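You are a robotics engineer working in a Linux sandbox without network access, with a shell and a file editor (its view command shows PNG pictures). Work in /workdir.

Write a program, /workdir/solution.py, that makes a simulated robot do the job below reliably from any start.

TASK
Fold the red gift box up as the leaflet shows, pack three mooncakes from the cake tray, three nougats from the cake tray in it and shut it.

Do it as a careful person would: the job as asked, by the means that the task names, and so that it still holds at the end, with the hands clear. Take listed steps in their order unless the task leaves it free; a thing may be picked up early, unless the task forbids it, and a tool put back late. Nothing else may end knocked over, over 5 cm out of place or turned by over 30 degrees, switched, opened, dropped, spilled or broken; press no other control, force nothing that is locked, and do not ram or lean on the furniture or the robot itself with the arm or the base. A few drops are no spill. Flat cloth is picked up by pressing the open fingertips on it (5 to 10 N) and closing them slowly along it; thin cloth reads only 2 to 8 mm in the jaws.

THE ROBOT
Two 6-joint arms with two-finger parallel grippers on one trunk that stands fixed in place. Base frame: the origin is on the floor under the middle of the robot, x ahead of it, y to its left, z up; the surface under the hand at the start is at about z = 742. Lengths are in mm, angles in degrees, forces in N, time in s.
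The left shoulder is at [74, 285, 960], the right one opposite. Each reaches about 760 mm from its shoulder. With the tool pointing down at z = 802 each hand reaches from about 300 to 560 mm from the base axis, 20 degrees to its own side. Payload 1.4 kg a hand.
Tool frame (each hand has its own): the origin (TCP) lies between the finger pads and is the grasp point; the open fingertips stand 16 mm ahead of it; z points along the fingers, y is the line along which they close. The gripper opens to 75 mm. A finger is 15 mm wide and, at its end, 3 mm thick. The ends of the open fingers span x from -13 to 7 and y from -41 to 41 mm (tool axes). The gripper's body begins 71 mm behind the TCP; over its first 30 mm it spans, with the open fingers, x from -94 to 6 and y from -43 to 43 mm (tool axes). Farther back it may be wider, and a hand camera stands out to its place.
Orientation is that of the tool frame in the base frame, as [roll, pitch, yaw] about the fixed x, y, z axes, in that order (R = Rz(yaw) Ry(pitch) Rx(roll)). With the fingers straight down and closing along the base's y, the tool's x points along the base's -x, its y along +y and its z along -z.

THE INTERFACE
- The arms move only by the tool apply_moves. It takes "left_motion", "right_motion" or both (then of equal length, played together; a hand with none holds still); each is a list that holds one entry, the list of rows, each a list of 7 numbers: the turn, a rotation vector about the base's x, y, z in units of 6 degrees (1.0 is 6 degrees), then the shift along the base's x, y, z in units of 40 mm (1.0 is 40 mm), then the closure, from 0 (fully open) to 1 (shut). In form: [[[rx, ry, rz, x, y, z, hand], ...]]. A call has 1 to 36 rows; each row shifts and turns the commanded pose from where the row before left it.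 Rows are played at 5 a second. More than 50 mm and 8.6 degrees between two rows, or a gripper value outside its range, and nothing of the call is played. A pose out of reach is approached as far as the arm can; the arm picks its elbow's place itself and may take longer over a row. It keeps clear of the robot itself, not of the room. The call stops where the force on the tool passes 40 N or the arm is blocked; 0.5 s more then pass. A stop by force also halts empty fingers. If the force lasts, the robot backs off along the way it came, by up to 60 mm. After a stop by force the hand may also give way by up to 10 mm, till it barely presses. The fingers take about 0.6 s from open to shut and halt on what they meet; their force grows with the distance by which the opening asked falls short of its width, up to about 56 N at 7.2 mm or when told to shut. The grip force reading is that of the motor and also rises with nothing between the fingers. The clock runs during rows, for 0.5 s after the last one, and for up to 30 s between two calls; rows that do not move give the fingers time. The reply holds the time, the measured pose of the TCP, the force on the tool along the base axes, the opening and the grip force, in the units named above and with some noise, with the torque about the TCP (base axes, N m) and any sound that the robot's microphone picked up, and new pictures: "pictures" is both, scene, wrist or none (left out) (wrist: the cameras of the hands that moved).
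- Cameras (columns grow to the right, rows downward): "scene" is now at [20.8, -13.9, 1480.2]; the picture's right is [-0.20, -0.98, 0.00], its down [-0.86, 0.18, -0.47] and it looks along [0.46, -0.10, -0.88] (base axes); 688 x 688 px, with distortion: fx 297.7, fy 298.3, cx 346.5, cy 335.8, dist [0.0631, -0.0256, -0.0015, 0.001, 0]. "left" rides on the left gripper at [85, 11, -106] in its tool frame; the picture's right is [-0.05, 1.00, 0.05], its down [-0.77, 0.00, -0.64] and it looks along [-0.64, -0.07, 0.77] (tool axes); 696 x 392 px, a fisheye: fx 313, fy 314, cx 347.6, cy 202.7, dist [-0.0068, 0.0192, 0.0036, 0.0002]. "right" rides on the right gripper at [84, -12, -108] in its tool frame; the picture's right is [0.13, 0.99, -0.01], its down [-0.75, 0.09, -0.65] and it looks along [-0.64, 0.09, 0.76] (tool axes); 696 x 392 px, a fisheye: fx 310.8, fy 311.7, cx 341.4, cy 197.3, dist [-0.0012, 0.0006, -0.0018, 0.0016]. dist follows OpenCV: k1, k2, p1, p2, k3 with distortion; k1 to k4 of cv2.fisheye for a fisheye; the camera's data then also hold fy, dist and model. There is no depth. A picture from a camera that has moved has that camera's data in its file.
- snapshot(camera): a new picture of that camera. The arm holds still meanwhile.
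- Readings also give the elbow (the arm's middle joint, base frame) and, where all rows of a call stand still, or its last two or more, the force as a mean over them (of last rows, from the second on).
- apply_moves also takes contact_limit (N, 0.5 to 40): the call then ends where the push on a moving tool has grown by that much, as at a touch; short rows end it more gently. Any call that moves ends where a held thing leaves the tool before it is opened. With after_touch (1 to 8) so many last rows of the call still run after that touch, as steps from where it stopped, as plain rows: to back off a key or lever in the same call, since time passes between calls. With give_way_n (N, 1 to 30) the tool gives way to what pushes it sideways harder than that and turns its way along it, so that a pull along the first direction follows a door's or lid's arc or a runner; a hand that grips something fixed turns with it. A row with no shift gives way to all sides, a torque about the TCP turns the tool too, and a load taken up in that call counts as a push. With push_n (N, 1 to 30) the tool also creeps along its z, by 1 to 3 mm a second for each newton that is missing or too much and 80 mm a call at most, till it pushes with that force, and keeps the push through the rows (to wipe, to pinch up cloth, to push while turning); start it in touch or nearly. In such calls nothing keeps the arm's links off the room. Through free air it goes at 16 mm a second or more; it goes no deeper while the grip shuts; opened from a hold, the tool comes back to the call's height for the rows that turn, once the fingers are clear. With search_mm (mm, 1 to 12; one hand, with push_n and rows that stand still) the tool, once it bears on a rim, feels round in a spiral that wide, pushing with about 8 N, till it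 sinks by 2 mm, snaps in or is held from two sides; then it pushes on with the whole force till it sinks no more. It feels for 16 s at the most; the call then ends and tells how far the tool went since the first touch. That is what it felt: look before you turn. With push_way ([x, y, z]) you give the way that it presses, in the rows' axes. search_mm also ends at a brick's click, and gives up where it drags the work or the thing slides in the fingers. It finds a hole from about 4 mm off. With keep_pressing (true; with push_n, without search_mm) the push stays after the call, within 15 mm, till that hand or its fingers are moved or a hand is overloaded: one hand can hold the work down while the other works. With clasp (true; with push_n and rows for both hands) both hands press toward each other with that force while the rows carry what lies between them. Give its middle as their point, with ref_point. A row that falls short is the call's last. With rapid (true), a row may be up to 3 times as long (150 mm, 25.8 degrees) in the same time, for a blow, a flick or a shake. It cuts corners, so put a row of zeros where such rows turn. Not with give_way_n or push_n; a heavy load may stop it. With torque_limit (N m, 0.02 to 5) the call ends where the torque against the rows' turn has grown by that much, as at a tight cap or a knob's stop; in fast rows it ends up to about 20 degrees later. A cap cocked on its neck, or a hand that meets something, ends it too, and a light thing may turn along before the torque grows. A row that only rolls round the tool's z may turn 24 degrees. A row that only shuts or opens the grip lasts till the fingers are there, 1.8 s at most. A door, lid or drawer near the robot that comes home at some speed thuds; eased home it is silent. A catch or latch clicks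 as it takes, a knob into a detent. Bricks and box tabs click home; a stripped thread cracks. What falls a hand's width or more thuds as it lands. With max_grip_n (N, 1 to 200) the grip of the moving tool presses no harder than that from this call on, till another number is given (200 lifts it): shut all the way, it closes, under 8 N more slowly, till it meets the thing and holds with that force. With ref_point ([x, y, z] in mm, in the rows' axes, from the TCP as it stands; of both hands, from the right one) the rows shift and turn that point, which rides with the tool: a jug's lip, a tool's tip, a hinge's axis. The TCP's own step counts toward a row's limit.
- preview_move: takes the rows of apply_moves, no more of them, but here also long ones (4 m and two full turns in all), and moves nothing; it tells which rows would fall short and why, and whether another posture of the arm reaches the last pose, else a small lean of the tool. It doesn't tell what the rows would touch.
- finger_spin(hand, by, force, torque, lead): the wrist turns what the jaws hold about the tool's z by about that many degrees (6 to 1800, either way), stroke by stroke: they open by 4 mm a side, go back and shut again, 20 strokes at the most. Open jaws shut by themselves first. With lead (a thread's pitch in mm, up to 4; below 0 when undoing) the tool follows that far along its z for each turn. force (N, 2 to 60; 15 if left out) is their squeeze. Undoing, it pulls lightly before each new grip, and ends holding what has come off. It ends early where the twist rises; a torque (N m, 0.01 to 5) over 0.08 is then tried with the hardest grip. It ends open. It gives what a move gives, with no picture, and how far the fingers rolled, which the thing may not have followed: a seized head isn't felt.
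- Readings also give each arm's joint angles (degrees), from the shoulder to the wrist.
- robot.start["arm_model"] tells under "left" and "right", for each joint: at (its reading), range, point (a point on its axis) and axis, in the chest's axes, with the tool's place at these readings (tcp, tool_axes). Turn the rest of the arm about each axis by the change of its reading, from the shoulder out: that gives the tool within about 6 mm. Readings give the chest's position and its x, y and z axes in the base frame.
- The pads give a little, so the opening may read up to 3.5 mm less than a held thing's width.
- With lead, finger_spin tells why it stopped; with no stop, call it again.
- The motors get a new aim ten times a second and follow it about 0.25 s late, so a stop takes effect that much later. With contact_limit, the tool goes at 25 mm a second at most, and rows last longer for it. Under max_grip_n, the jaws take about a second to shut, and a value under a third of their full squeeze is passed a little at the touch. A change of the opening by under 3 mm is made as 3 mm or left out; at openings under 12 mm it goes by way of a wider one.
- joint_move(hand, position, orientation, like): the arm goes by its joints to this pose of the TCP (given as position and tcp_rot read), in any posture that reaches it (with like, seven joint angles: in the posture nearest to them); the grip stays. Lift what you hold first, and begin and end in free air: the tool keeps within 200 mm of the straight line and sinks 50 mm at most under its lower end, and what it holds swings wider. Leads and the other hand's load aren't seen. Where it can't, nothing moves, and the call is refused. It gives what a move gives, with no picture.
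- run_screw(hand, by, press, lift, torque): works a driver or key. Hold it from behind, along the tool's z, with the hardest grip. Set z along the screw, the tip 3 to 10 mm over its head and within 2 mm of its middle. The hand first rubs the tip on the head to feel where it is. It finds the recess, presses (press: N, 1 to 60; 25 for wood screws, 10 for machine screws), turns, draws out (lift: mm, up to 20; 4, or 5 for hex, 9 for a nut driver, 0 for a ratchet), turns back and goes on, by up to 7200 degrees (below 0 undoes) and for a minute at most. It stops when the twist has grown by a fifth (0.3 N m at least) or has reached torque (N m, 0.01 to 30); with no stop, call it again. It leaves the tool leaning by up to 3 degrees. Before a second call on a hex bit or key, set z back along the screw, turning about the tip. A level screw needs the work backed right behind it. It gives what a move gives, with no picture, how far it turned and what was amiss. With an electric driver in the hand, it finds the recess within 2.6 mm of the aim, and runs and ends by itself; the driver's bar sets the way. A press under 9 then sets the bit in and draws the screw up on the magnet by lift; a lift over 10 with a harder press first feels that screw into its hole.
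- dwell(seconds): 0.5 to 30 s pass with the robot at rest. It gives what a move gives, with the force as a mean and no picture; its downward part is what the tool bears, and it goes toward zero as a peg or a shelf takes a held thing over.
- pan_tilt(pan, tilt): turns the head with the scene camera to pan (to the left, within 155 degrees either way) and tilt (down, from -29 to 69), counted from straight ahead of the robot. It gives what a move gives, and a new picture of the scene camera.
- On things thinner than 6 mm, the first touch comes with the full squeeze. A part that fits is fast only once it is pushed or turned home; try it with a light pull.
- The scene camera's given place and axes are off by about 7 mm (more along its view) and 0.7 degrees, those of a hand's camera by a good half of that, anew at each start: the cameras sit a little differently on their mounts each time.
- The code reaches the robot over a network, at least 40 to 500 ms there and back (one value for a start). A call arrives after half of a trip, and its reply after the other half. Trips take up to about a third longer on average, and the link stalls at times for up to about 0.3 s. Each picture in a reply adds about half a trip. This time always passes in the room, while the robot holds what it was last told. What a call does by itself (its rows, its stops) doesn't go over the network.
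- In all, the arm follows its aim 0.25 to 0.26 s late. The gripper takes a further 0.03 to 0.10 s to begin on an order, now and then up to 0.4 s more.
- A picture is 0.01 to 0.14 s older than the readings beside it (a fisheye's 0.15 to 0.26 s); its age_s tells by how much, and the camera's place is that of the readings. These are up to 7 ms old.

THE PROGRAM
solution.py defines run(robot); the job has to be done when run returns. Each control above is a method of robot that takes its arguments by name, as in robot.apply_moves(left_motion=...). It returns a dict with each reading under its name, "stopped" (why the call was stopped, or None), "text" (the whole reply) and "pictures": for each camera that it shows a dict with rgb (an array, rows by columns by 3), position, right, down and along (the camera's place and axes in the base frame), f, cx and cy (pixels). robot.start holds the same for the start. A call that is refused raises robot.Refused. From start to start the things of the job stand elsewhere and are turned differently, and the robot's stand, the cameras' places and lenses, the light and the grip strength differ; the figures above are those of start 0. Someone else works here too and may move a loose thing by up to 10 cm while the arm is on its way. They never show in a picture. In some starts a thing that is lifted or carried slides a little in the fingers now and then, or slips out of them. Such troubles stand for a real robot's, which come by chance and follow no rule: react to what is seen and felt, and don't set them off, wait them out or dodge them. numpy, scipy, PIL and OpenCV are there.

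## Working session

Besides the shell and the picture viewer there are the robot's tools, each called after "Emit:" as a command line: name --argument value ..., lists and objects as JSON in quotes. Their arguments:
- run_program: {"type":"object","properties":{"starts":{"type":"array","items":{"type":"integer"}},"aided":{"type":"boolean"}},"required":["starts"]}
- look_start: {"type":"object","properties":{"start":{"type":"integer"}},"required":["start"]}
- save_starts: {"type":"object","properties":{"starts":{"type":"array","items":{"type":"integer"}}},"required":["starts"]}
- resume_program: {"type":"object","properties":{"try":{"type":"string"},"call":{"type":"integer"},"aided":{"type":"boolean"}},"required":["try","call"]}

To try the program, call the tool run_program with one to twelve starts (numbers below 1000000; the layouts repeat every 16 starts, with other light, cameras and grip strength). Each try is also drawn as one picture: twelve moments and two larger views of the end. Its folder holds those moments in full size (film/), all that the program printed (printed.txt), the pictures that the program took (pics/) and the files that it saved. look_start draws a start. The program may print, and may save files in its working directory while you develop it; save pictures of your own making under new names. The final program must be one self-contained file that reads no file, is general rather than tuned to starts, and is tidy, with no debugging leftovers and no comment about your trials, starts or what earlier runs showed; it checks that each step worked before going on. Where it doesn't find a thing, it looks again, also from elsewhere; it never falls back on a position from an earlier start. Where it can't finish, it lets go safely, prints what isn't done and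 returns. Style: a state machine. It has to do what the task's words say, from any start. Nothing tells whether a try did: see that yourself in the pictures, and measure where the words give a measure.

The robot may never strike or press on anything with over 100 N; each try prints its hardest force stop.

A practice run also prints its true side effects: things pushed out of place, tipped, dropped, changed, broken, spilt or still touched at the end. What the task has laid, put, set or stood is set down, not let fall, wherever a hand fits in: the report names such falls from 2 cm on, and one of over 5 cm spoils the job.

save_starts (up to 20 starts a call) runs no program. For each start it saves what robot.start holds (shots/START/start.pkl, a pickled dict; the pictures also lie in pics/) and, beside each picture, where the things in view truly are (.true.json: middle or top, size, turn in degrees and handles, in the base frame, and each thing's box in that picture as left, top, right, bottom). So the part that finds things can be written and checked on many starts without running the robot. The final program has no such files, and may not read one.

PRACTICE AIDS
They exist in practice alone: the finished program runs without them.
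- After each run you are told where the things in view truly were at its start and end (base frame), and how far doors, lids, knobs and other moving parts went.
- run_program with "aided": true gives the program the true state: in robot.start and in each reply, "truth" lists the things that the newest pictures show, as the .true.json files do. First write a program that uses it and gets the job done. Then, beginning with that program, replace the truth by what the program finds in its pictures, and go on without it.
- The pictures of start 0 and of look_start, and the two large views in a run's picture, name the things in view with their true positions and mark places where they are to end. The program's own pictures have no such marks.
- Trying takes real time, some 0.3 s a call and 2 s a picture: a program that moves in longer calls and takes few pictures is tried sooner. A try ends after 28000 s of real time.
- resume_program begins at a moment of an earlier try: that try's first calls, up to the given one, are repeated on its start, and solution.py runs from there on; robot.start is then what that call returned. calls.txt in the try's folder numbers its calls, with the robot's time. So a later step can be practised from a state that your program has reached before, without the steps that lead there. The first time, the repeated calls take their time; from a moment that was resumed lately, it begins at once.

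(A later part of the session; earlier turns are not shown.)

```bash
cd /workdir && ls -la . src src_old dev && wc -l src/*.py src_old/*.py && cat src/a_geometry.py
```

```text
.:
total 112
drwxr-xr-x  10 agent agent  4096 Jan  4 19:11 .
drwxr-xr-x  22 root  root   4096 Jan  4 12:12 ..
drwxr-xr-x   2 agent agent  4096 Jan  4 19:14 dev
drwxr-xr-x   2 agent agent  4096 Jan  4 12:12 pics
drwxr-xr-x 101 agent agent  4096 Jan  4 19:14 runs
drwxr-xr-x  18 agent agent  4096 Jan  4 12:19 shots
-rw-r--r--   1 agent agent 58079 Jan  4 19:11 solution.py
drwxr-xr-x   2 agent agent  4096 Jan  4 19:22 src
drwxr-xr-x   2 agent agent  4096 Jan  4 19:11 src_old
drwxr-xr-x   3 agent agent  4096 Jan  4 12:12 start0
drwxr-xr-x   2 agent agent  4096 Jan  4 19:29 tmp

dev:
total 112
drwxr-xr-x  2 agent agent 4096 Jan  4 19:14 .
drwxr-xr-x 10 agent agent 4096 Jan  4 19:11 ..
-rw-r--r--  1 agent agent  600 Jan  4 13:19 b.py
-rw-r--r--  1 agent agent 1936 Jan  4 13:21 col.py
-rw-r--r--  1 agent agent  987 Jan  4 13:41 colfit.py
-rw-r--r--  1 agent agent  205 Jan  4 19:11 e1.py
-rw-r--r--  1 agent agent  505 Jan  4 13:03 e2.py
-rw-r--r--  1 agent agent 2623 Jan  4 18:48 e3.py
-rw-r--r--  1 agent agent 3672 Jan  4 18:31 e4.py
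-rw-r--r--  1 agent agent   44 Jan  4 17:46 e5.py
-rw-r--r--  1 agent agent 1105 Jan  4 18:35 e6.py
-rw-r--r--  1 agent agent 2468 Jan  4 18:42 e7.py
-rw-r--r--  1 agent agent 2038 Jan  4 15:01 fake.py
-rw-r--r--  1 agent agent  737 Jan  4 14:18 feas.py
-rw-r--r--  1 agent agent 3060 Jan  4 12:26 fit0.py
-rw-r--r--  1 agent agent 3743 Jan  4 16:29 harness.py
-rwxr-xr-x  1 agent agent   91 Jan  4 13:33 l.sh
-rw-r--r--  1 agent agent 4941 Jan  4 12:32 lib0.py
-rwxr-xr-x  1 agent agent  143 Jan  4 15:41 ll.sh
-rw-r--r--  1 agent agent  651 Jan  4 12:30 mk.py
-rw-r--r--  1 agent agent  982 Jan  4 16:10 ov.py
-rw-r--r--  1 agent agent 1916 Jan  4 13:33 p.py
-rw-r--r--  1 agent agent 1039 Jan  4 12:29 s.py
-rw-r--r--  1 agent agent  493 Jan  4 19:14 scenes.py
-rw-r--r--  1 agent agent 2623 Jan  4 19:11 shut_ok.py
-rw-r--r--  1 agent agent 1165 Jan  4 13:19 t.py
-rw-r--r--  1 agent agent 1556 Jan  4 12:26 v.py

src:
total 56
drwxr-xr-x  2 agent agent  4096 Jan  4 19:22 .
drwxr-xr-x 10 agent agent  4096 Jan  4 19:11 ..
-rw-r--r--  1 agent agent 13568 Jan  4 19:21 a_geometry.py
-rw-r--r--  1 agent agent 15030 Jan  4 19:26 b_sight.py
-rw-r--r--  1 agent agent  7356 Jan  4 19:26 bb_things.py
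-rw-r--r--  1 agent agent  7421 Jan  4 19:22 c_arms.py

src_old:
total 68
drwxr-xr-x  2 agent agent  4096 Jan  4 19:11 .
drwxr-xr-x 10 agent agent  4096 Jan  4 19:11 ..
-rw-r--r--  1 agent agent 11473 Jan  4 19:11 a_geometry.py
-rw-r--r--  1 agent agent 14241 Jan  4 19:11 b_sight.py
-rw-r--r--  1 agent agent  3810 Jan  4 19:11 bb_things.py
-rw-r--r--  1 agent agent  7795 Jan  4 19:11 c_arms.py
-rw-r--r--  1 agent agent 16803 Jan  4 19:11 d_job.py
  322 src/a_geometry.py
  276 src/b_sight.py
  139 src/bb_things.py
  134 src/c_arms.py
  268 src_old/a_geometry.py
  265 src_old/b_sight.py
   77 src_old/bb_things.py
  148 src_old/c_arms.py
  304 src_old/d_job.py
 1933 total
"""Fold a flat gift box as its leaflet shows, pack the cakes in it and shut it.

Lengths are in mm, angles in degrees and forces in N. Poses are 4 x 4 matrices;
the pose of a hand is that of the point midway between its fingertips.
Most of the geometry also takes stacks of poses, points or angles.
"""
import re
from collections import Counter, namedtuple
from functools import partial, reduce
from itertools import islice, product

import cv2
import numpy as np
from scipy.optimize import least_squares
from scipy.spatial.distance import cdist
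from scipy.spatial.transform import Rotation


class Trouble(Exception):
    """A step did not go as planned."""


# ---------------------------------------------------------------- geometry

X, Y, Z = np.eye(3)


def dot(vectors, others):
    return (vectors * others).sum(-1)


def length(vectors):
    return np.linalg.norm(vectors, axis=-1)


def scaled(factors, vectors):
    return np.asarray(factors, float)[..., None] * vectors


def unit(vectors):
    return scaled(1 / np.maximum(length(vectors), 1e-9), vectors)


def heading(degrees):
    return scaled(np.cos(np.radians(degrees)), X) + scaled(np.sin(np.radians(degrees)), Y)


def bearing(vectors):
    return np.degrees(np.arctan2(vectors[..., 1], vectors[..., 0]))


def wrapped(degrees, period=360):
    return (degrees + period / 2) % period - period / 2


def turn(axis, degrees):
    vectors = scaled(degrees, axis)
    return Rotation.from_rotvec(vectors.reshape(-1, 3), degrees=True).as_matrix().reshape(*vectors.shape, 3)


def frame(rotation=np.eye(3), origin=(0, 0, 0)):
    pose = np.tile(np.eye(4), (*np.broadcast_shapes(rotation.shape[:-2], np.shape(origin)[:-1]), 1, 1))
    pose[..., :3, :3], pose[..., :3, 3] = rotation, origin
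    return pose


def about(point, axis, degrees):
    return frame(turn(axis, degrees), point) @ frame(origin=-point)


def shifted(pose, shift):
    return frame(origin=shift) @ pose


def apply(pose, points):
    origin = pose[..., None, :3, 3] if np.ndim(points) > 1 else pose[..., :3, 3]
    return np.asarray(points, float) @ np.swapaxes(pose[..., :3, :3], -1, -2) + origin


def between(start, end):
    """The turn (a rotation vector) and the shift from one pose to another."""
    rotation = Rotation.from_matrix(end[:3, :3] @ start[:3, :3].T)
    return rotation.as_rotvec(degrees=True), end[:3, 3] - start[:3, 3]


def blend(start, end, shares):
    """The poses at these shares of the way from one pose to another."""
    spin, shift = between(start, end)
    return frame(turn(spin, shares) @ start[:3, :3], start[:3, 3] + scaled(shares, shift))


def balls_at(points, radius):
    return np.concatenate([points, np.broadcast_to(radius, points.shape[:-1])[..., None]], -1)


def gap(balls, others):
    """The room between two sets of balls (x, y, z, radius)."""
    distances = cdist(balls[..., :3].reshape(-1, 3), others[:, :3]) - others[:, 3]
    return (distances.min(1, initial=999).reshape(balls.shape[:-1]) - balls[..., 3]).min(-1)


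def climb(score, start, spread, count=400, rounds=9):
    """The numbers near `start` that score best, and their score: the best of each round seed the next."""
    random, spread = np.random.default_rng(0), np.asarray(spread, float)
    trials = start + spread * random.uniform(-1, 1, (3 * count, len(start)))
    for number in range(rounds):
        scores = score(trials)
        best = trials[np.argsort(-scores)[:count // 16]]
        steps = spread * 0.25 * 0.65 ** number * random.normal(size=(count, len(start)))
        trials = np.r_[best, np.clip(random.choice(best, count) + steps, start - spread, start + spread)]
    return best[0], scores.max()


# ---------------------------------------------------------------- the arms

HANDS = {"left": 1, "right": -1}
FOOT = {hand: np.array([60.0, 300 * side, 960]) for hand, side in HANDS.items()}
DECK_FRONT, DECK_TOP = 150, 895
TIP = frame(origin=(2, 0, 16))
OPEN = 75.0
JOINT_RANGE = np.array([[-148, 173], [-88, 118], [14, 175], [-88, 88], [2, 178], [-118, 118]])
JOINT_STIFFNESS = np.array([310, 310, 310, 9.4, 9.4, 9.4]) * 1000 * np.pi / 180  # N mm per degree


def other(hand):
    return "right" if hand == "left" else "left"


def attitude(yaw, pitch=0, roll=0):
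    """Fingers down with the camera trailing behind `yaw`; pitch points them ahead, roll to the left."""
    return turn(Z, yaw) @ turn(Y, -pitch) @ turn(X, roll) @ np.diag([-1.0, 1, -1])


def azimuth(hand, point):
    return bearing(point - FOOT[hand])


class Posture:
    """The joints of an arm that put its fingertips at a pose."""

    def __init__(self, hand, pose):
        side, foot, back, fingers = HANDS[hand], FOOT[hand], pose[..., :3, 0], pose[..., :3, 2]
        wrist = apply(pose, (-46, 0, -182.5))
        aim = azimuth(hand, wrist)
        out, across = heading(aim), heading(aim + 90)
        link = unit(fingers - scaled(dot(fingers, across), across))
        shoulder, knuckle = foot + 20 * out, wrist - 74 * link
        span = knuckle - shoulder
        stretch = (dot(span, span) - 264 ** 2 - 252.2 ** 2) / (2 * 264 * 252.2)
        bend = np.arccos(np.clip(stretch, -1, 1))
        lift = np.arctan2(dot(span, out), span @ Z) - np.arctan2(252.2 * np.sin(bend), 264 + 252.2 * np.cos(bend))
        elbow = shoulder + 264 * (scaled(np.sin(lift), out) + scaled(np.cos(lift), Z))
        slope = np.arctan2(dot(link, out), link @ Z) % (2 * np.pi)
        swing = np.cross(across, link)
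        spin = np.arctan2(dot(np.cross(swing, back), fingers), dot(swing, back))
        lift, bend, slope, lean, spin = np.degrees([lift, bend, slope, np.arcsin(dot(fingers, across)), spin])
        self.angles = np.stack([-side * aim, lift, bend + 13.8, slope - lift - bend - 13.8,
                                90 + side * lean, -side * spin], -1)
        self.margin = np.minimum(self.angles - JOINT_RANGE[:, 0], JOINT_RANGE[:, 1] - self.angles).min(-1)
        self.pose = pose
        self.points = np.array([foot + 0 * wrist, shoulder, elbow, knuckle, wrist, wrist])
        self.axes = np.array([Z + 0 * wrist, across, across, across, swing, fingers])

    def displacement(self, offsets):
        """The motion of the hand when each joint turns by its offset."""
        return reduce(np.matmul, about(self.points, self.axes, offsets))

    def torques(self, point, force):
        return dot(np.cross(point - self.points, force), self.axes)

    def led(self, force):
        """The pose to ask of the soft joints so that the fingertips push with a force."""
        return self.displacement((self.torques(self.pose[..., :3, 3], force).T / JOINT_STIFFNESS).T) @ self.pose

    def weight(self):
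        """The torque of the arm's own weight on each joint, in N m."""
        hand = self.torques(apply(self.pose, (-35, 0, -110)), -10 * Z)
        wrist = self.torques(self.points[3], -10 * Z) * [1, 1, 1, 0, 0, 0]
        elbow = self.torques(self.points[2], -12 * Z) * [1, 1, 0, 0, 0, 0]
        return (hand + wrist + elbow) / 1000

    def balls(self, opening):
        """Balls that cover the fingers (8), the hand and its camera (8), the wrist, the forearm and the upper arm."""
        jaw = np.array([(0, 2, -8), (-10, 2, -28), (-12, 6, -55), (-45, 6, -65), (-17, 0, -85), (-70, 0, -85)])
        jaw = jaw + scaled(np.maximum(np.asarray(opening)[..., None] / 2, [0, 0, 0, 0, 22, 22]), Y)
        jaws = apply(self.pose, np.repeat(jaw, 2, -2) * np.tile([(1, 1, 1), (1, -1, 1)], (6, 1)))
        hand = apply(self.pose, [(-46, 0, -120), (-46, 0, -150), (25, 0, -135), (85, 0, -128)])
        shoulder, elbow, knuckle, wrist = self.points[1:5]
        arm = np.stack([wrist - 66 * self.axes[4], wrist, (wrist + knuckle) / 2,
                        *np.linspace(knuckle, elbow + 40 * Z, 7), *np.linspace(elbow, shoulder, 7)[:5]], -2)
        radii = [*np.repeat([8, 14, 18, 18, 24, 24], 2), 33, 33, 16, 26, 39, 40, 46, 48, 42, 40, 42, 52, 62, 62] + [55] * 5
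        return balls_at(np.concatenate([jaws, hand, arm], -2), radii)


def deck_gap(balls):
    """The room between an arm and the deck on which the arms stand."""
    beyond = np.maximum(balls[..., [0, 2]] - (DECK_FRONT, DECK_TOP), 0)
    return (length(beyond) - balls[..., 3]).min(-1)


# ---------------------------------------------------------------- the box

# The flat blank in the box frame: the origin is in the middle of the floor, x points to the
# right side and y to the lid. The first two corners of an outline are the ends of its crease.
CARD = 3.0
Panel = namedtuple("Panel", "parent corners hinge outward")


def make_panels():
    outlines = {
        "floor": (None, [(-101.5, -86.5), (101.5, -86.5), (101.5, 86.7), (-101.5, 86.7)]),
        "front wall": ("floor", [(-103, -86.5), (103, -86.5), (103, -139.6), (-103, -139.6)]),
        "wall top": ("front wall", [(-100, -139.6), (100, -139.6), (100, -146.4), (-100, -146.4)]),
        "inner wall": ("wall top", [(-99, -146.4), (99, -146.4), (96.5, -196), (-96.5, -196)]),
        "back wall": ("floor", [(-103, 86.7), (103, 86.7), (103, 140), (-103, 140)]),
        "lid": ("back wall", [(-97, 140), (97, 140), (97, 303), (-97, 303)]),
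        "lid flap": ("lid", [(-90, 303), (90, 303), (80, 347), (-80, 347)]),
    }
    ear = np.array([(104, 83.3), (152.5, 83.3), (152.5, 122.5), (142.5, 142.5), (104, 142.5)])
    wall = np.array([(101.5, -84), (101.5, 84), (154.5, 84), (154.5, -84)])
    wing = np.array([(97, 295.5), (97, 146.5), (112, 155), (126, 171), (141, 196), (141, 279)])
    for side, sign in (("left", -1), ("right", 1)):
        outlines[side + " side"] = ("floor", wall * (sign, 1))
        outlines[side + " front ear"] = (side + " side", ear * (sign, -1))
        outlines[side + " back ear"] = (side + " side", ear * (sign, 1))
        outlines[side + " lid wing"] = ("lid", wing * (sign, 1))
    panels = {}
    for name, (parent, outline) in outlines.items():
        corners = np.c_[outline, np.zeros(len(outline))]
        hinge = corners[:2].mean(0)
        normal = unit(np.cross(corners[1] - corners[0], Z))
        panels[name] = Panel(parent, corners, hinge, normal * np.sign(normal @ (corners[2] - hinge)))
    return panels


PANELS = make_panels()
FOLDS = list(PANELS)[1:]


def panel_poses(box, angles):
    """For each panel, the pose that takes the flat blank to where that panel is."""
    poses = {"floor": box}
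    for name in FOLDS:
        parent, _, hinge, outward = PANELS[name]
        poses[name] = poses[parent] @ about(hinge, np.cross(outward, Z), angles[name])
    return poses


def carried_by(fold, name):
    return name is not None and (name == fold or carried_by(fold, PANELS[name].parent))


def borders(corners):
    """The start, the end and the outward normal of each border of a convex outline."""
    ends = np.roll(corners, -1, 0)
    normals = unit(np.cross(ends - corners, Z))
    return corners, ends, normals * np.sign(normals[0] @ (corners[0] - corners.mean(0)))


def make_marks():
    """Points along all borders: their panel, place and outward normal, and whether the card is cut there."""
    marks = []
    for index, (name, panel) in enumerate(PANELS.items()):
        creases = [other.hinge for key, other in PANELS.items() if name in (key, other.parent)]
        for start, end, normal in zip(*borders(panel.corners)):
            cut = all(abs((hinge - start) @ normal) > 1 for hinge in creases)
            for share in np.linspace(0, 1, int(length(end - start) / 5) + 2)[1:-1]:
                marks.append((index, start + share * (end - start), normal, cut))
    return [np.array(column) for column in zip(*marks)]


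MARK_PANEL, MARK_PLACE, MARK_NORMAL, MARK_CUT = make_marks()
BORDERS = [borders(panel.corners) for panel in PANELS.values()]
CARRIES = np.array([[carried_by(fold, name) for fold in FOLDS] for name in PANELS])


def make_patches():
    """For each panel, points all over it."""
    rims = [MARK_PLACE[MARK_PANEL == index] for index in range(len(PANELS))]
    return [np.concatenate([rim.mean(0) + share * (rim[::step] - rim.mean(0)) for share, step in ((1, 3), (0.65, 9), (0.3, 20))])
            for rim in rims]


PATCHES = make_patches()


def card_balls(poses):
    return balls_at(np.concatenate(list(map(apply, poses.values(), PATCHES))), CARD)


def standing(angles):
    """Small balls, in the box frame, all over those panels that stand up from the table."""
    balls = card_balls(panel_poses(np.eye(4), angles))
    return balls[balls[:, 2] > 10]


class Crease:
    """A crease in the box frame, with the ways in which its panel points and moves at each angle."""

    def __init__(self, angles, name):
        panel = PANELS[name]
        pose = panel_poses(np.eye(4), angles)[panel.parent]
        self.middle = apply(pose, panel.hinge)
        self.flat, self.normal = pose[:3, :3] @ panel.outward, pose[:3, 2]
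        self.axis = np.cross(self.flat, self.normal)
        self.span = length(panel.corners[1] - panel.corners[0])
        depths = (panel.corners - panel.hinge) @ panel.outward
        self.depth = depths.max()
        rim = (apply(pose, panel.corners[depths > self.depth - 1]) - self.middle) @ self.axis
        self.places = np.linspace(rim.min() + 18, rim.max() - 18, 5)  # along the cut edge opposite

    def radial(self, angle):
        return turn(self.axis, angle) @ self.flat

    def onward(self, angle):
        return self.radial(angle + 90)

    def push(self, angle, radius):
        """The force that bends the crease this far."""
        return self.onward(angle) * 0.014 * self.span * (11 + angle - 0.6 * max(angle - 35, 0)) / radius
```

```bash
cd /workdir && cat src/b_sight.py
```

```text
# ---------------------------------------------------------------- seeing

TABLE_HEIGHT = 742.0


def table_grid(height, step):
    x, y = np.meshgrid(np.arange(100, 950, step), np.arange(-700, 900, step), indexing="ij")
    return np.stack([x, y, np.full(x.shape, height)], -1)


def disc(radius):
    return cv2.getStructuringElement(cv2.MORPH_ELLIPSE, (2 * radius + 1,) * 2)


def sample(image, pixels):
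    """The values of an image at these pixels; zero outside it."""
    rows = np.clip(pixels, -9, 9999).astype(np.float32).reshape(len(pixels), -1, 2)
    return cv2.remap(np.float32(image), rows, None, cv2.INTER_LINEAR).reshape(pixels.shape[:-1] + image.shape[2:])


class View:
    """One picture, with the postures in which the arms were read."""

    def __init__(self, camera, picture, postures):
        self.camera, self.picture, self.postures = camera, picture, postures
        axes = Rotation.from_matrix(np.column_stack([picture[key] for key in ("right", "down", "along")]))
        self.pose = self.given = frame(axes.as_matrix(), picture["position"])
        rgb = cv2.GaussianBlur(np.asarray(picture["rgb"], np.float32), (0, 0), 0.7)
        table = sample(rgb, self.project(table_grid(TABLE_HEIGHT, 10)[20:60, 25:130]))
        white = np.median(np.r_[table[table.min(2) > np.maximum(0.68 * table.max(2), 90)], [(128, 128, 128)] * 20], 0)
        self.rgb = rgb * np.float32(white.mean() / white)
        red, green = self.rgb[..., 0], self.rgb[..., 1]
        self.redness = (red - green) / (red + green + 30)
        dark = ((self.rgb.max(2) < 100) & (red - green < 22)).astype(np.uint8)
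        hidden = cv2.dilate(cv2.erode(dark, disc(2 if camera == "scene" else 4)), disc(4 if camera == "scene" else 8))
        if camera == "scene":
            for posture in postures.values():
                for point in np.concatenate([np.linspace(*posture.points[i:i + 2], 12) for i in (1, 2)]):
                    radius = 55 * picture["f"] / ((point - self.pose[:3, 3]) @ self.pose[:3, 2])
                    centre = np.clip(self.project(point + 25 * Z), -999, 1999)
                    cv2.circle(hidden, centre.astype(int).tolist(), int(abs(radius)), 1, -1)
            deck = [(x, y, DECK_TOP) for x in (0, DECK_FRONT + 25) for y in (-450, 0, 450)]
            cv2.fillConvexPoly(hidden, cv2.convexHull(self.project(np.array(deck)).astype(np.int32)), 1)
        self.clear = 1 - hidden.astype(np.float32)
        self.card = np.clip((self.redness - 0.16) * 15, -1, 1) * self.clear

    def project(self, points):
        x, y, z = np.moveaxis((points - self.pose[:3, 3]) @ self.pose[:3, :3], -1, 0)
        lens = self.picture
        k = lens["dist"]
        if lens["model"] == "fisheye":
            radius = np.hypot(x, y) + 1e-9
            angle = np.minimum(np.arctan2(radius, z), 1.6)
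            scale = angle * np.polyval([*k[::-1], 1], angle ** 2) / radius
            u, v = x * scale, y * scale
        else:
            x, y = x / z, y / z
            square = np.minimum(x * x + y * y, 3)
            scale = np.polyval([k[4], k[1], k[0], 1], square)
            u = x * scale + 2 * k[2] * x * y + k[3] * (square + 2 * x * x)
            v = y * scale + 2 * k[3] * x * y + k[2] * (square + 2 * y * y)
        return np.stack([lens["cx"] + lens["f"] * u, lens["cy"] + lens["fy"] * v], -1)

    def fingertip(self, tip, root):
        """The pixel of the dark fingertip that is expected at `tip`."""
        tip, root = self.project(np.array([tip, root]))
        grid = tip + np.stack(np.meshgrid(*[np.arange(-80, 80, 0.4)] * 2), -1)
        dark = (sample(self.rgb, grid).max(2) < 95).astype(np.uint8)
        labels = cv2.connectedComponents(cv2.morphologyEx(dark, cv2.MORPH_OPEN, disc(3)))[1]
        pixels = grid[labels == np.bincount(labels[(length(grid - root) < 15) & (labels > 0)], minlength=1).argmax()]
        ahead = pixels @ unit(tip - root)
        return pixels[ahead > ahead.max() - 1.5].mean(0) + 0.7 * unit(tip - root)

    def find_card(self, angles, box):
        """The pose at which card that is folded so covers the most red; `box` stands unless another is clearly better."""
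        points = card_balls(panel_poses(np.eye(4), angles))[:, :3]
        points = points + 0.03 * (points.mean(0) - points)
        grid = table_grid(box[2, 3], 5)
        middle = grid.reshape(-1, 3)[cv2.GaussianBlur(sample(self.card, self.project(grid)), (0, 0), 20).argmax()]

        def pose(trials):
            return frame(turn(Z, trials[..., 3]), trials[..., :3]) @ frame(origin=points.mean(0) * (-1, -1, 0))

        def score(poses):
            return sample(self.card, self.project(apply(poses, points))).mean(-1)

        matches = [(box, score(box) + 0.12)]
        for yaw in range(0, 360, 90):
            best, match = climb(lambda trials: score(pose(trials)), np.r_[middle, yaw], (80, 80, 0, 50), 160, 7)
            matches.append((pose(best), match - 0.001 * abs(wrapped(best[3] - bearing(box[:, 0]), 360))))
        return max(matches, key=lambda match: match[1])[0]

    def cover(self, poses, names):
        """The pixels that these panels cover."""
        mask = np.zeros(self.redness.shape, np.uint8)
        for name in names:
            outline = self.project(apply(poses[name], MARK_PLACE[MARK_PANEL == list(PANELS).index(name)]))
            cv2.fillPoly(mask, [outline.round().astype(np.int32)], 1)
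        return mask

    def edges(self, poses, marks=slice(None)):
        """Those marks at which red should end in this picture: panel, point, pixel, direction and scale."""
        stack = np.array(list(poses.values()))
        panel, eye = MARK_PANEL[marks], self.pose[:3, 3]
        rotation = stack[panel, :3, :3]
        points = np.einsum("nij,nj->ni", rotation, MARK_PLACE[marks]) + stack[panel, :3, 3]
        outward, face = np.einsum("nij,nj->ni", rotation, MARK_NORMAL[marks]), rotation[:, :, 2]
        sight = unit(eye - points)
        facing = (face * sight).sum(1)
        points = points + face * np.sign(facing)[:, None] * CARD / 2
        pixels, along, beyond = self.project(np.array([points, points + np.cross(face, outward), points + outward]))
        across = unit(along - pixels)[:, ::-1] * (1, -1)
        across *= np.sign((across * (beyond - pixels)).sum(1))[:, None]
        scale = self.picture["f"] / length(eye - points)
        covered, backed = np.zeros((2, len(points)), bool)
        for index, (pose, (starts, _, normals)) in enumerate(zip(stack, BORDERS)):
            origin = (eye - pose[:3, 3]) @ pose[:3, :3]
            rays = np.array([points - eye, points + 4 * outward - eye]) @ pose[:3, :3]
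            share = -origin[2] / (rays[..., 2] + 1e-9)
            outside = ((origin + share[..., None] * rays) @ normals.T - (starts * normals).sum(1)).max(2)
            met = (share > 0) & (panel != index)
            covered |= met[0] & (outside[0] < 3) & (share[0] < 1)
            backed |= met[1] & (outside[1] < 1)
        cut_shows = MARK_CUT[marks] & ((outward * sight).sum(1) * CARD * scale > 0.7) & (points[:, 2] > stack[0, 2, 3] + 8)
        keep = ~covered & (~backed | cut_shows) & (abs(facing) > 0.12) & (sample(self.clear, pixels) > 0.99)
        return panel[keep], points[keep], pixels[keep], across[keep], scale[keep]

    def steps(self, pixels, across, offsets):
        """How sharply red ends at each offset from each pixel."""
        line = pixels[:, None] + offsets[..., None] * across[:, None]
        before, after = line - 1.2 * across[:, None], line + 1.2 * across[:, None]
        inside = sample(self.redness, before)
        return (inside - sample(self.redness, after)) * (inside > 0.12) * (sample(self.clear, after) > 0.99)


class Belief:
    """A Kalman filter over the box's pose and creases and over the errors of arms and cameras."""

    SPREAD = {
        "box": [30, 30, 10, 5],
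        "folds": [0.2] * len(FOLDS),
        "scene": [5, 5, 9, 0.7, 0.7, 0.7],
        **{hand: [1.0, 1.0, 1.0, 2.5, 2.5, 2.5] for hand in HANDS},
        **{hand + " sag": [0.01, 0.1, 0.1, 0.7, 0.7, 0.01] for hand in HANDS},
        **{hand + " camera": [0.4, 0.4, 0.4, 0.4, 0.4, 0.4] for hand in HANDS},
    }
    PLAY = np.array([0.15, 0.1, 0.1, 0.4, 0.4, 0.4])

    def __init__(self):
        ends = np.cumsum([len(spread) for spread in self.SPREAD.values()])
        self.slot = {key: np.arange(end - len(self.SPREAD[key]), end) for key, end in zip(self.SPREAD, ends)}
        self.mean = np.zeros(ends[-1])
        self.covariance = np.diag(np.concatenate(list(self.SPREAD.values())) ** 2.0)
        self.mount = {}

    @property
    def box(self):
        *origin, yaw = self.mean[self.slot["box"]]
        return frame(turn(Z, yaw), origin)

    @property
    def angles(self):
        return dict(zip(FOLDS, self.mean[self.slot["folds"]]))

    def poses(self, angles=()):
        return panel_poses(self.box, {**self.angles, **dict(angles)})

    def expect_box(self, pose, spread):
        slot = self.slot["box"][[0, 1, 3]]
        self.mean[slot] = *pose[:2, 3], bearing(pose[:, 0])
        self.covariance[slot, slot] += (spread * np.array([1, 1, 0.4])) ** 2

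    def expect_fold(self, name, angle, spread=6):
        index = self.slot["folds"][FOLDS.index(name)]
        self.mean[index] = angle
        self.covariance[index, :] = self.covariance[:, index] = 0
        self.covariance[index, index] = spread ** 2

    def arm_error(self, hand, posture, play=0):
        """The motion from where a hand is read to where it is."""
        sag = self.mean[self.slot[hand + " sag"]] * posture.weight()
        return posture.displacement(self.mean[self.slot[hand]] + sag + play)

    def find_mount(self, view):
        """Find how a hand camera sits from its open fingertips; tell whether they were seen."""
        hand = view.postures[view.camera].pose
        tips, roots = np.array([[(2, y, -1.8) for y in (-38.7, 38.7)], [(-3, y, -30) for y in (-41, 41)]])
        seen = [view.fingertip(*apply(hand, pair)) for pair in zip(tips, roots)]
        fit = least_squares(lambda shift: (view.project(apply(hand, tips - shift)) - seen).ravel(), np.zeros(3))
        if length(fit.x) < 20 and abs(fit.fun).max() < 1.5:
            self.mount[view.camera] = fit.x
        return view.camera in self.mount

    def place(self, view, play=0):
        """Put a view's camera where it is believed to be."""
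        if view.camera == "scene":
            error, anchor = self.mean[self.slot["scene"]], view.given
            view.anchor = view.pose = anchor @ frame(turn(error[3:], 1), error[:3])
        else:
            error, posture = self.mean[self.slot[view.camera + " camera"]], view.postures[view.camera]
            view.anchor = self.arm_error(view.camera, posture, play) @ posture.pose
            mount = frame(turn(error[3:], 1), error[:3] + self.mount[view.camera])
            view.pose = view.anchor @ mount @ np.linalg.inv(posture.pose) @ view.given
        return view

    def find_fold(self, views, name, angles):
        """Set a crease to that of the angles at which the box's outline fits the pictures best."""
        moving = [other for other in PANELS if carried_by(name, other)]
        trials = [self.poses({name: angle}) for angle in angles]
        scores = -1.5 * abs(angles - self.angles[name])
        for view in map(self.place, views):
            free = 1 - cv2.dilate(view.cover(trials[0], set(PANELS) - set(moving)), disc(2))
            votes = view.card * free
            pixel = length(apply(trials[0][name], PANELS[name].hinge) - view.pose[:3, 3]) / view.picture["f"]
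            scores += [(votes * view.cover(poses, moving)).sum() * pixel ** 2 for poses in trials]
        self.expect_fold(name, angles[scores.argmax()])

    def sensitivity(self, view, poses, edges):
        """How far each edge moves in a picture with each number of the state, and with the joints' play."""
        panel, points, pixels, across, _ = edges
        shift = ((view.project(points + 0.1 * np.eye(3)[:, None]) - pixels) * across).sum(2).T * 10

        def turning(centres, axes):
            return np.radians(np.cross(points, shift) @ axes.T + shift @ np.cross(centres, axes).T)

        rows, play = np.zeros((len(points), len(self.mean))), np.zeros((len(points), 6))
        rows[:, self.slot["box"]] = np.c_[shift, turning(self.box[:3, 3], Z[None])]
        hinges = np.array([apply(poses[name], PANELS[name].hinge) for name in FOLDS])
        axes = np.array([poses[name][:3, :3] @ np.cross(PANELS[name].outward, Z) for name in FOLDS])
        rows[:, self.slot["folds"]] = turning(hinges, axes) * CARRIES[panel]
        camera = -np.c_[shift @ view.anchor[:3, :3], turning(view.anchor[:3, 3], view.anchor[:3, :3].T)]
        if view.camera == "scene":
            rows[:, self.slot["scene"]] = camera
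        else:
            posture = view.postures[view.camera]
            play = -turning(posture.points, posture.axes)
            rows[:, self.slot[view.camera]] = play
            rows[:, self.slot[view.camera + " sag"]] = play * posture.weight()
            rows[:, self.slot[view.camera + " camera"]] = camera
        return rows, play

    def update(self, views):
        """Fit the model's edges to pictures, searching ever more narrowly."""
        size = len(self.mean)
        prior = np.r_[self.mean, np.zeros(6 * len(views))]
        spread = np.diag(np.r_[np.zeros(size), np.tile(self.PLAY ** 2, len(views))])
        spread[:size, :size] = self.covariance
        state, stiffness = prior.copy(), np.linalg.inv(spread)
        for width in (2.5, 1.8, 1.2, 0.8, 0.5, 0.3, 0.15, 0, 0):
            poses = self.poses()
            information, pull = stiffness.copy(), stiffness @ (prior - state)
            for number, view in enumerate(views):
                own = slice(size + 6 * number, size + 6 * number + 6)
                edges = self.place(view, state[own]).edges(poses)
                _, _, pixels, across, scale = edges
                view.agreement = 0
                if len(pixels) < 10:
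                    continue
                rows = np.zeros((len(pixels), len(state)))
                rows[:, :size], rows[:, own] = self.sensitivity(view, poses, edges)
                reach = np.clip(width * np.sqrt(((rows @ spread) * rows).sum(1)), 2 + scale, 60)
                shares = np.linspace(-1, 1, 81)
                steps = view.steps(pixels, across, reach[:, None] * shares)
                best = (steps / (1 + shares ** 2)).argmax(1)
                found = (steps.max(1) > 0.05) & (abs(shares[best]) < 1)
                miss = reach * shares[best]
                weight = found / (1 + (3 * shares[best]) ** 2) / (4 + 4 * scale ** 2 + reach ** 2 / 4)
                information += (rows.T * weight) @ rows
                pull += rows.T @ (weight * miss)
                view.agreement = found.mean()
            state += np.linalg.solve(information, pull)
            self.mean = state[:size].copy()
        self.covariance = np.linalg.inv(information)[:size, :size]
        self.play = state[size:]
```

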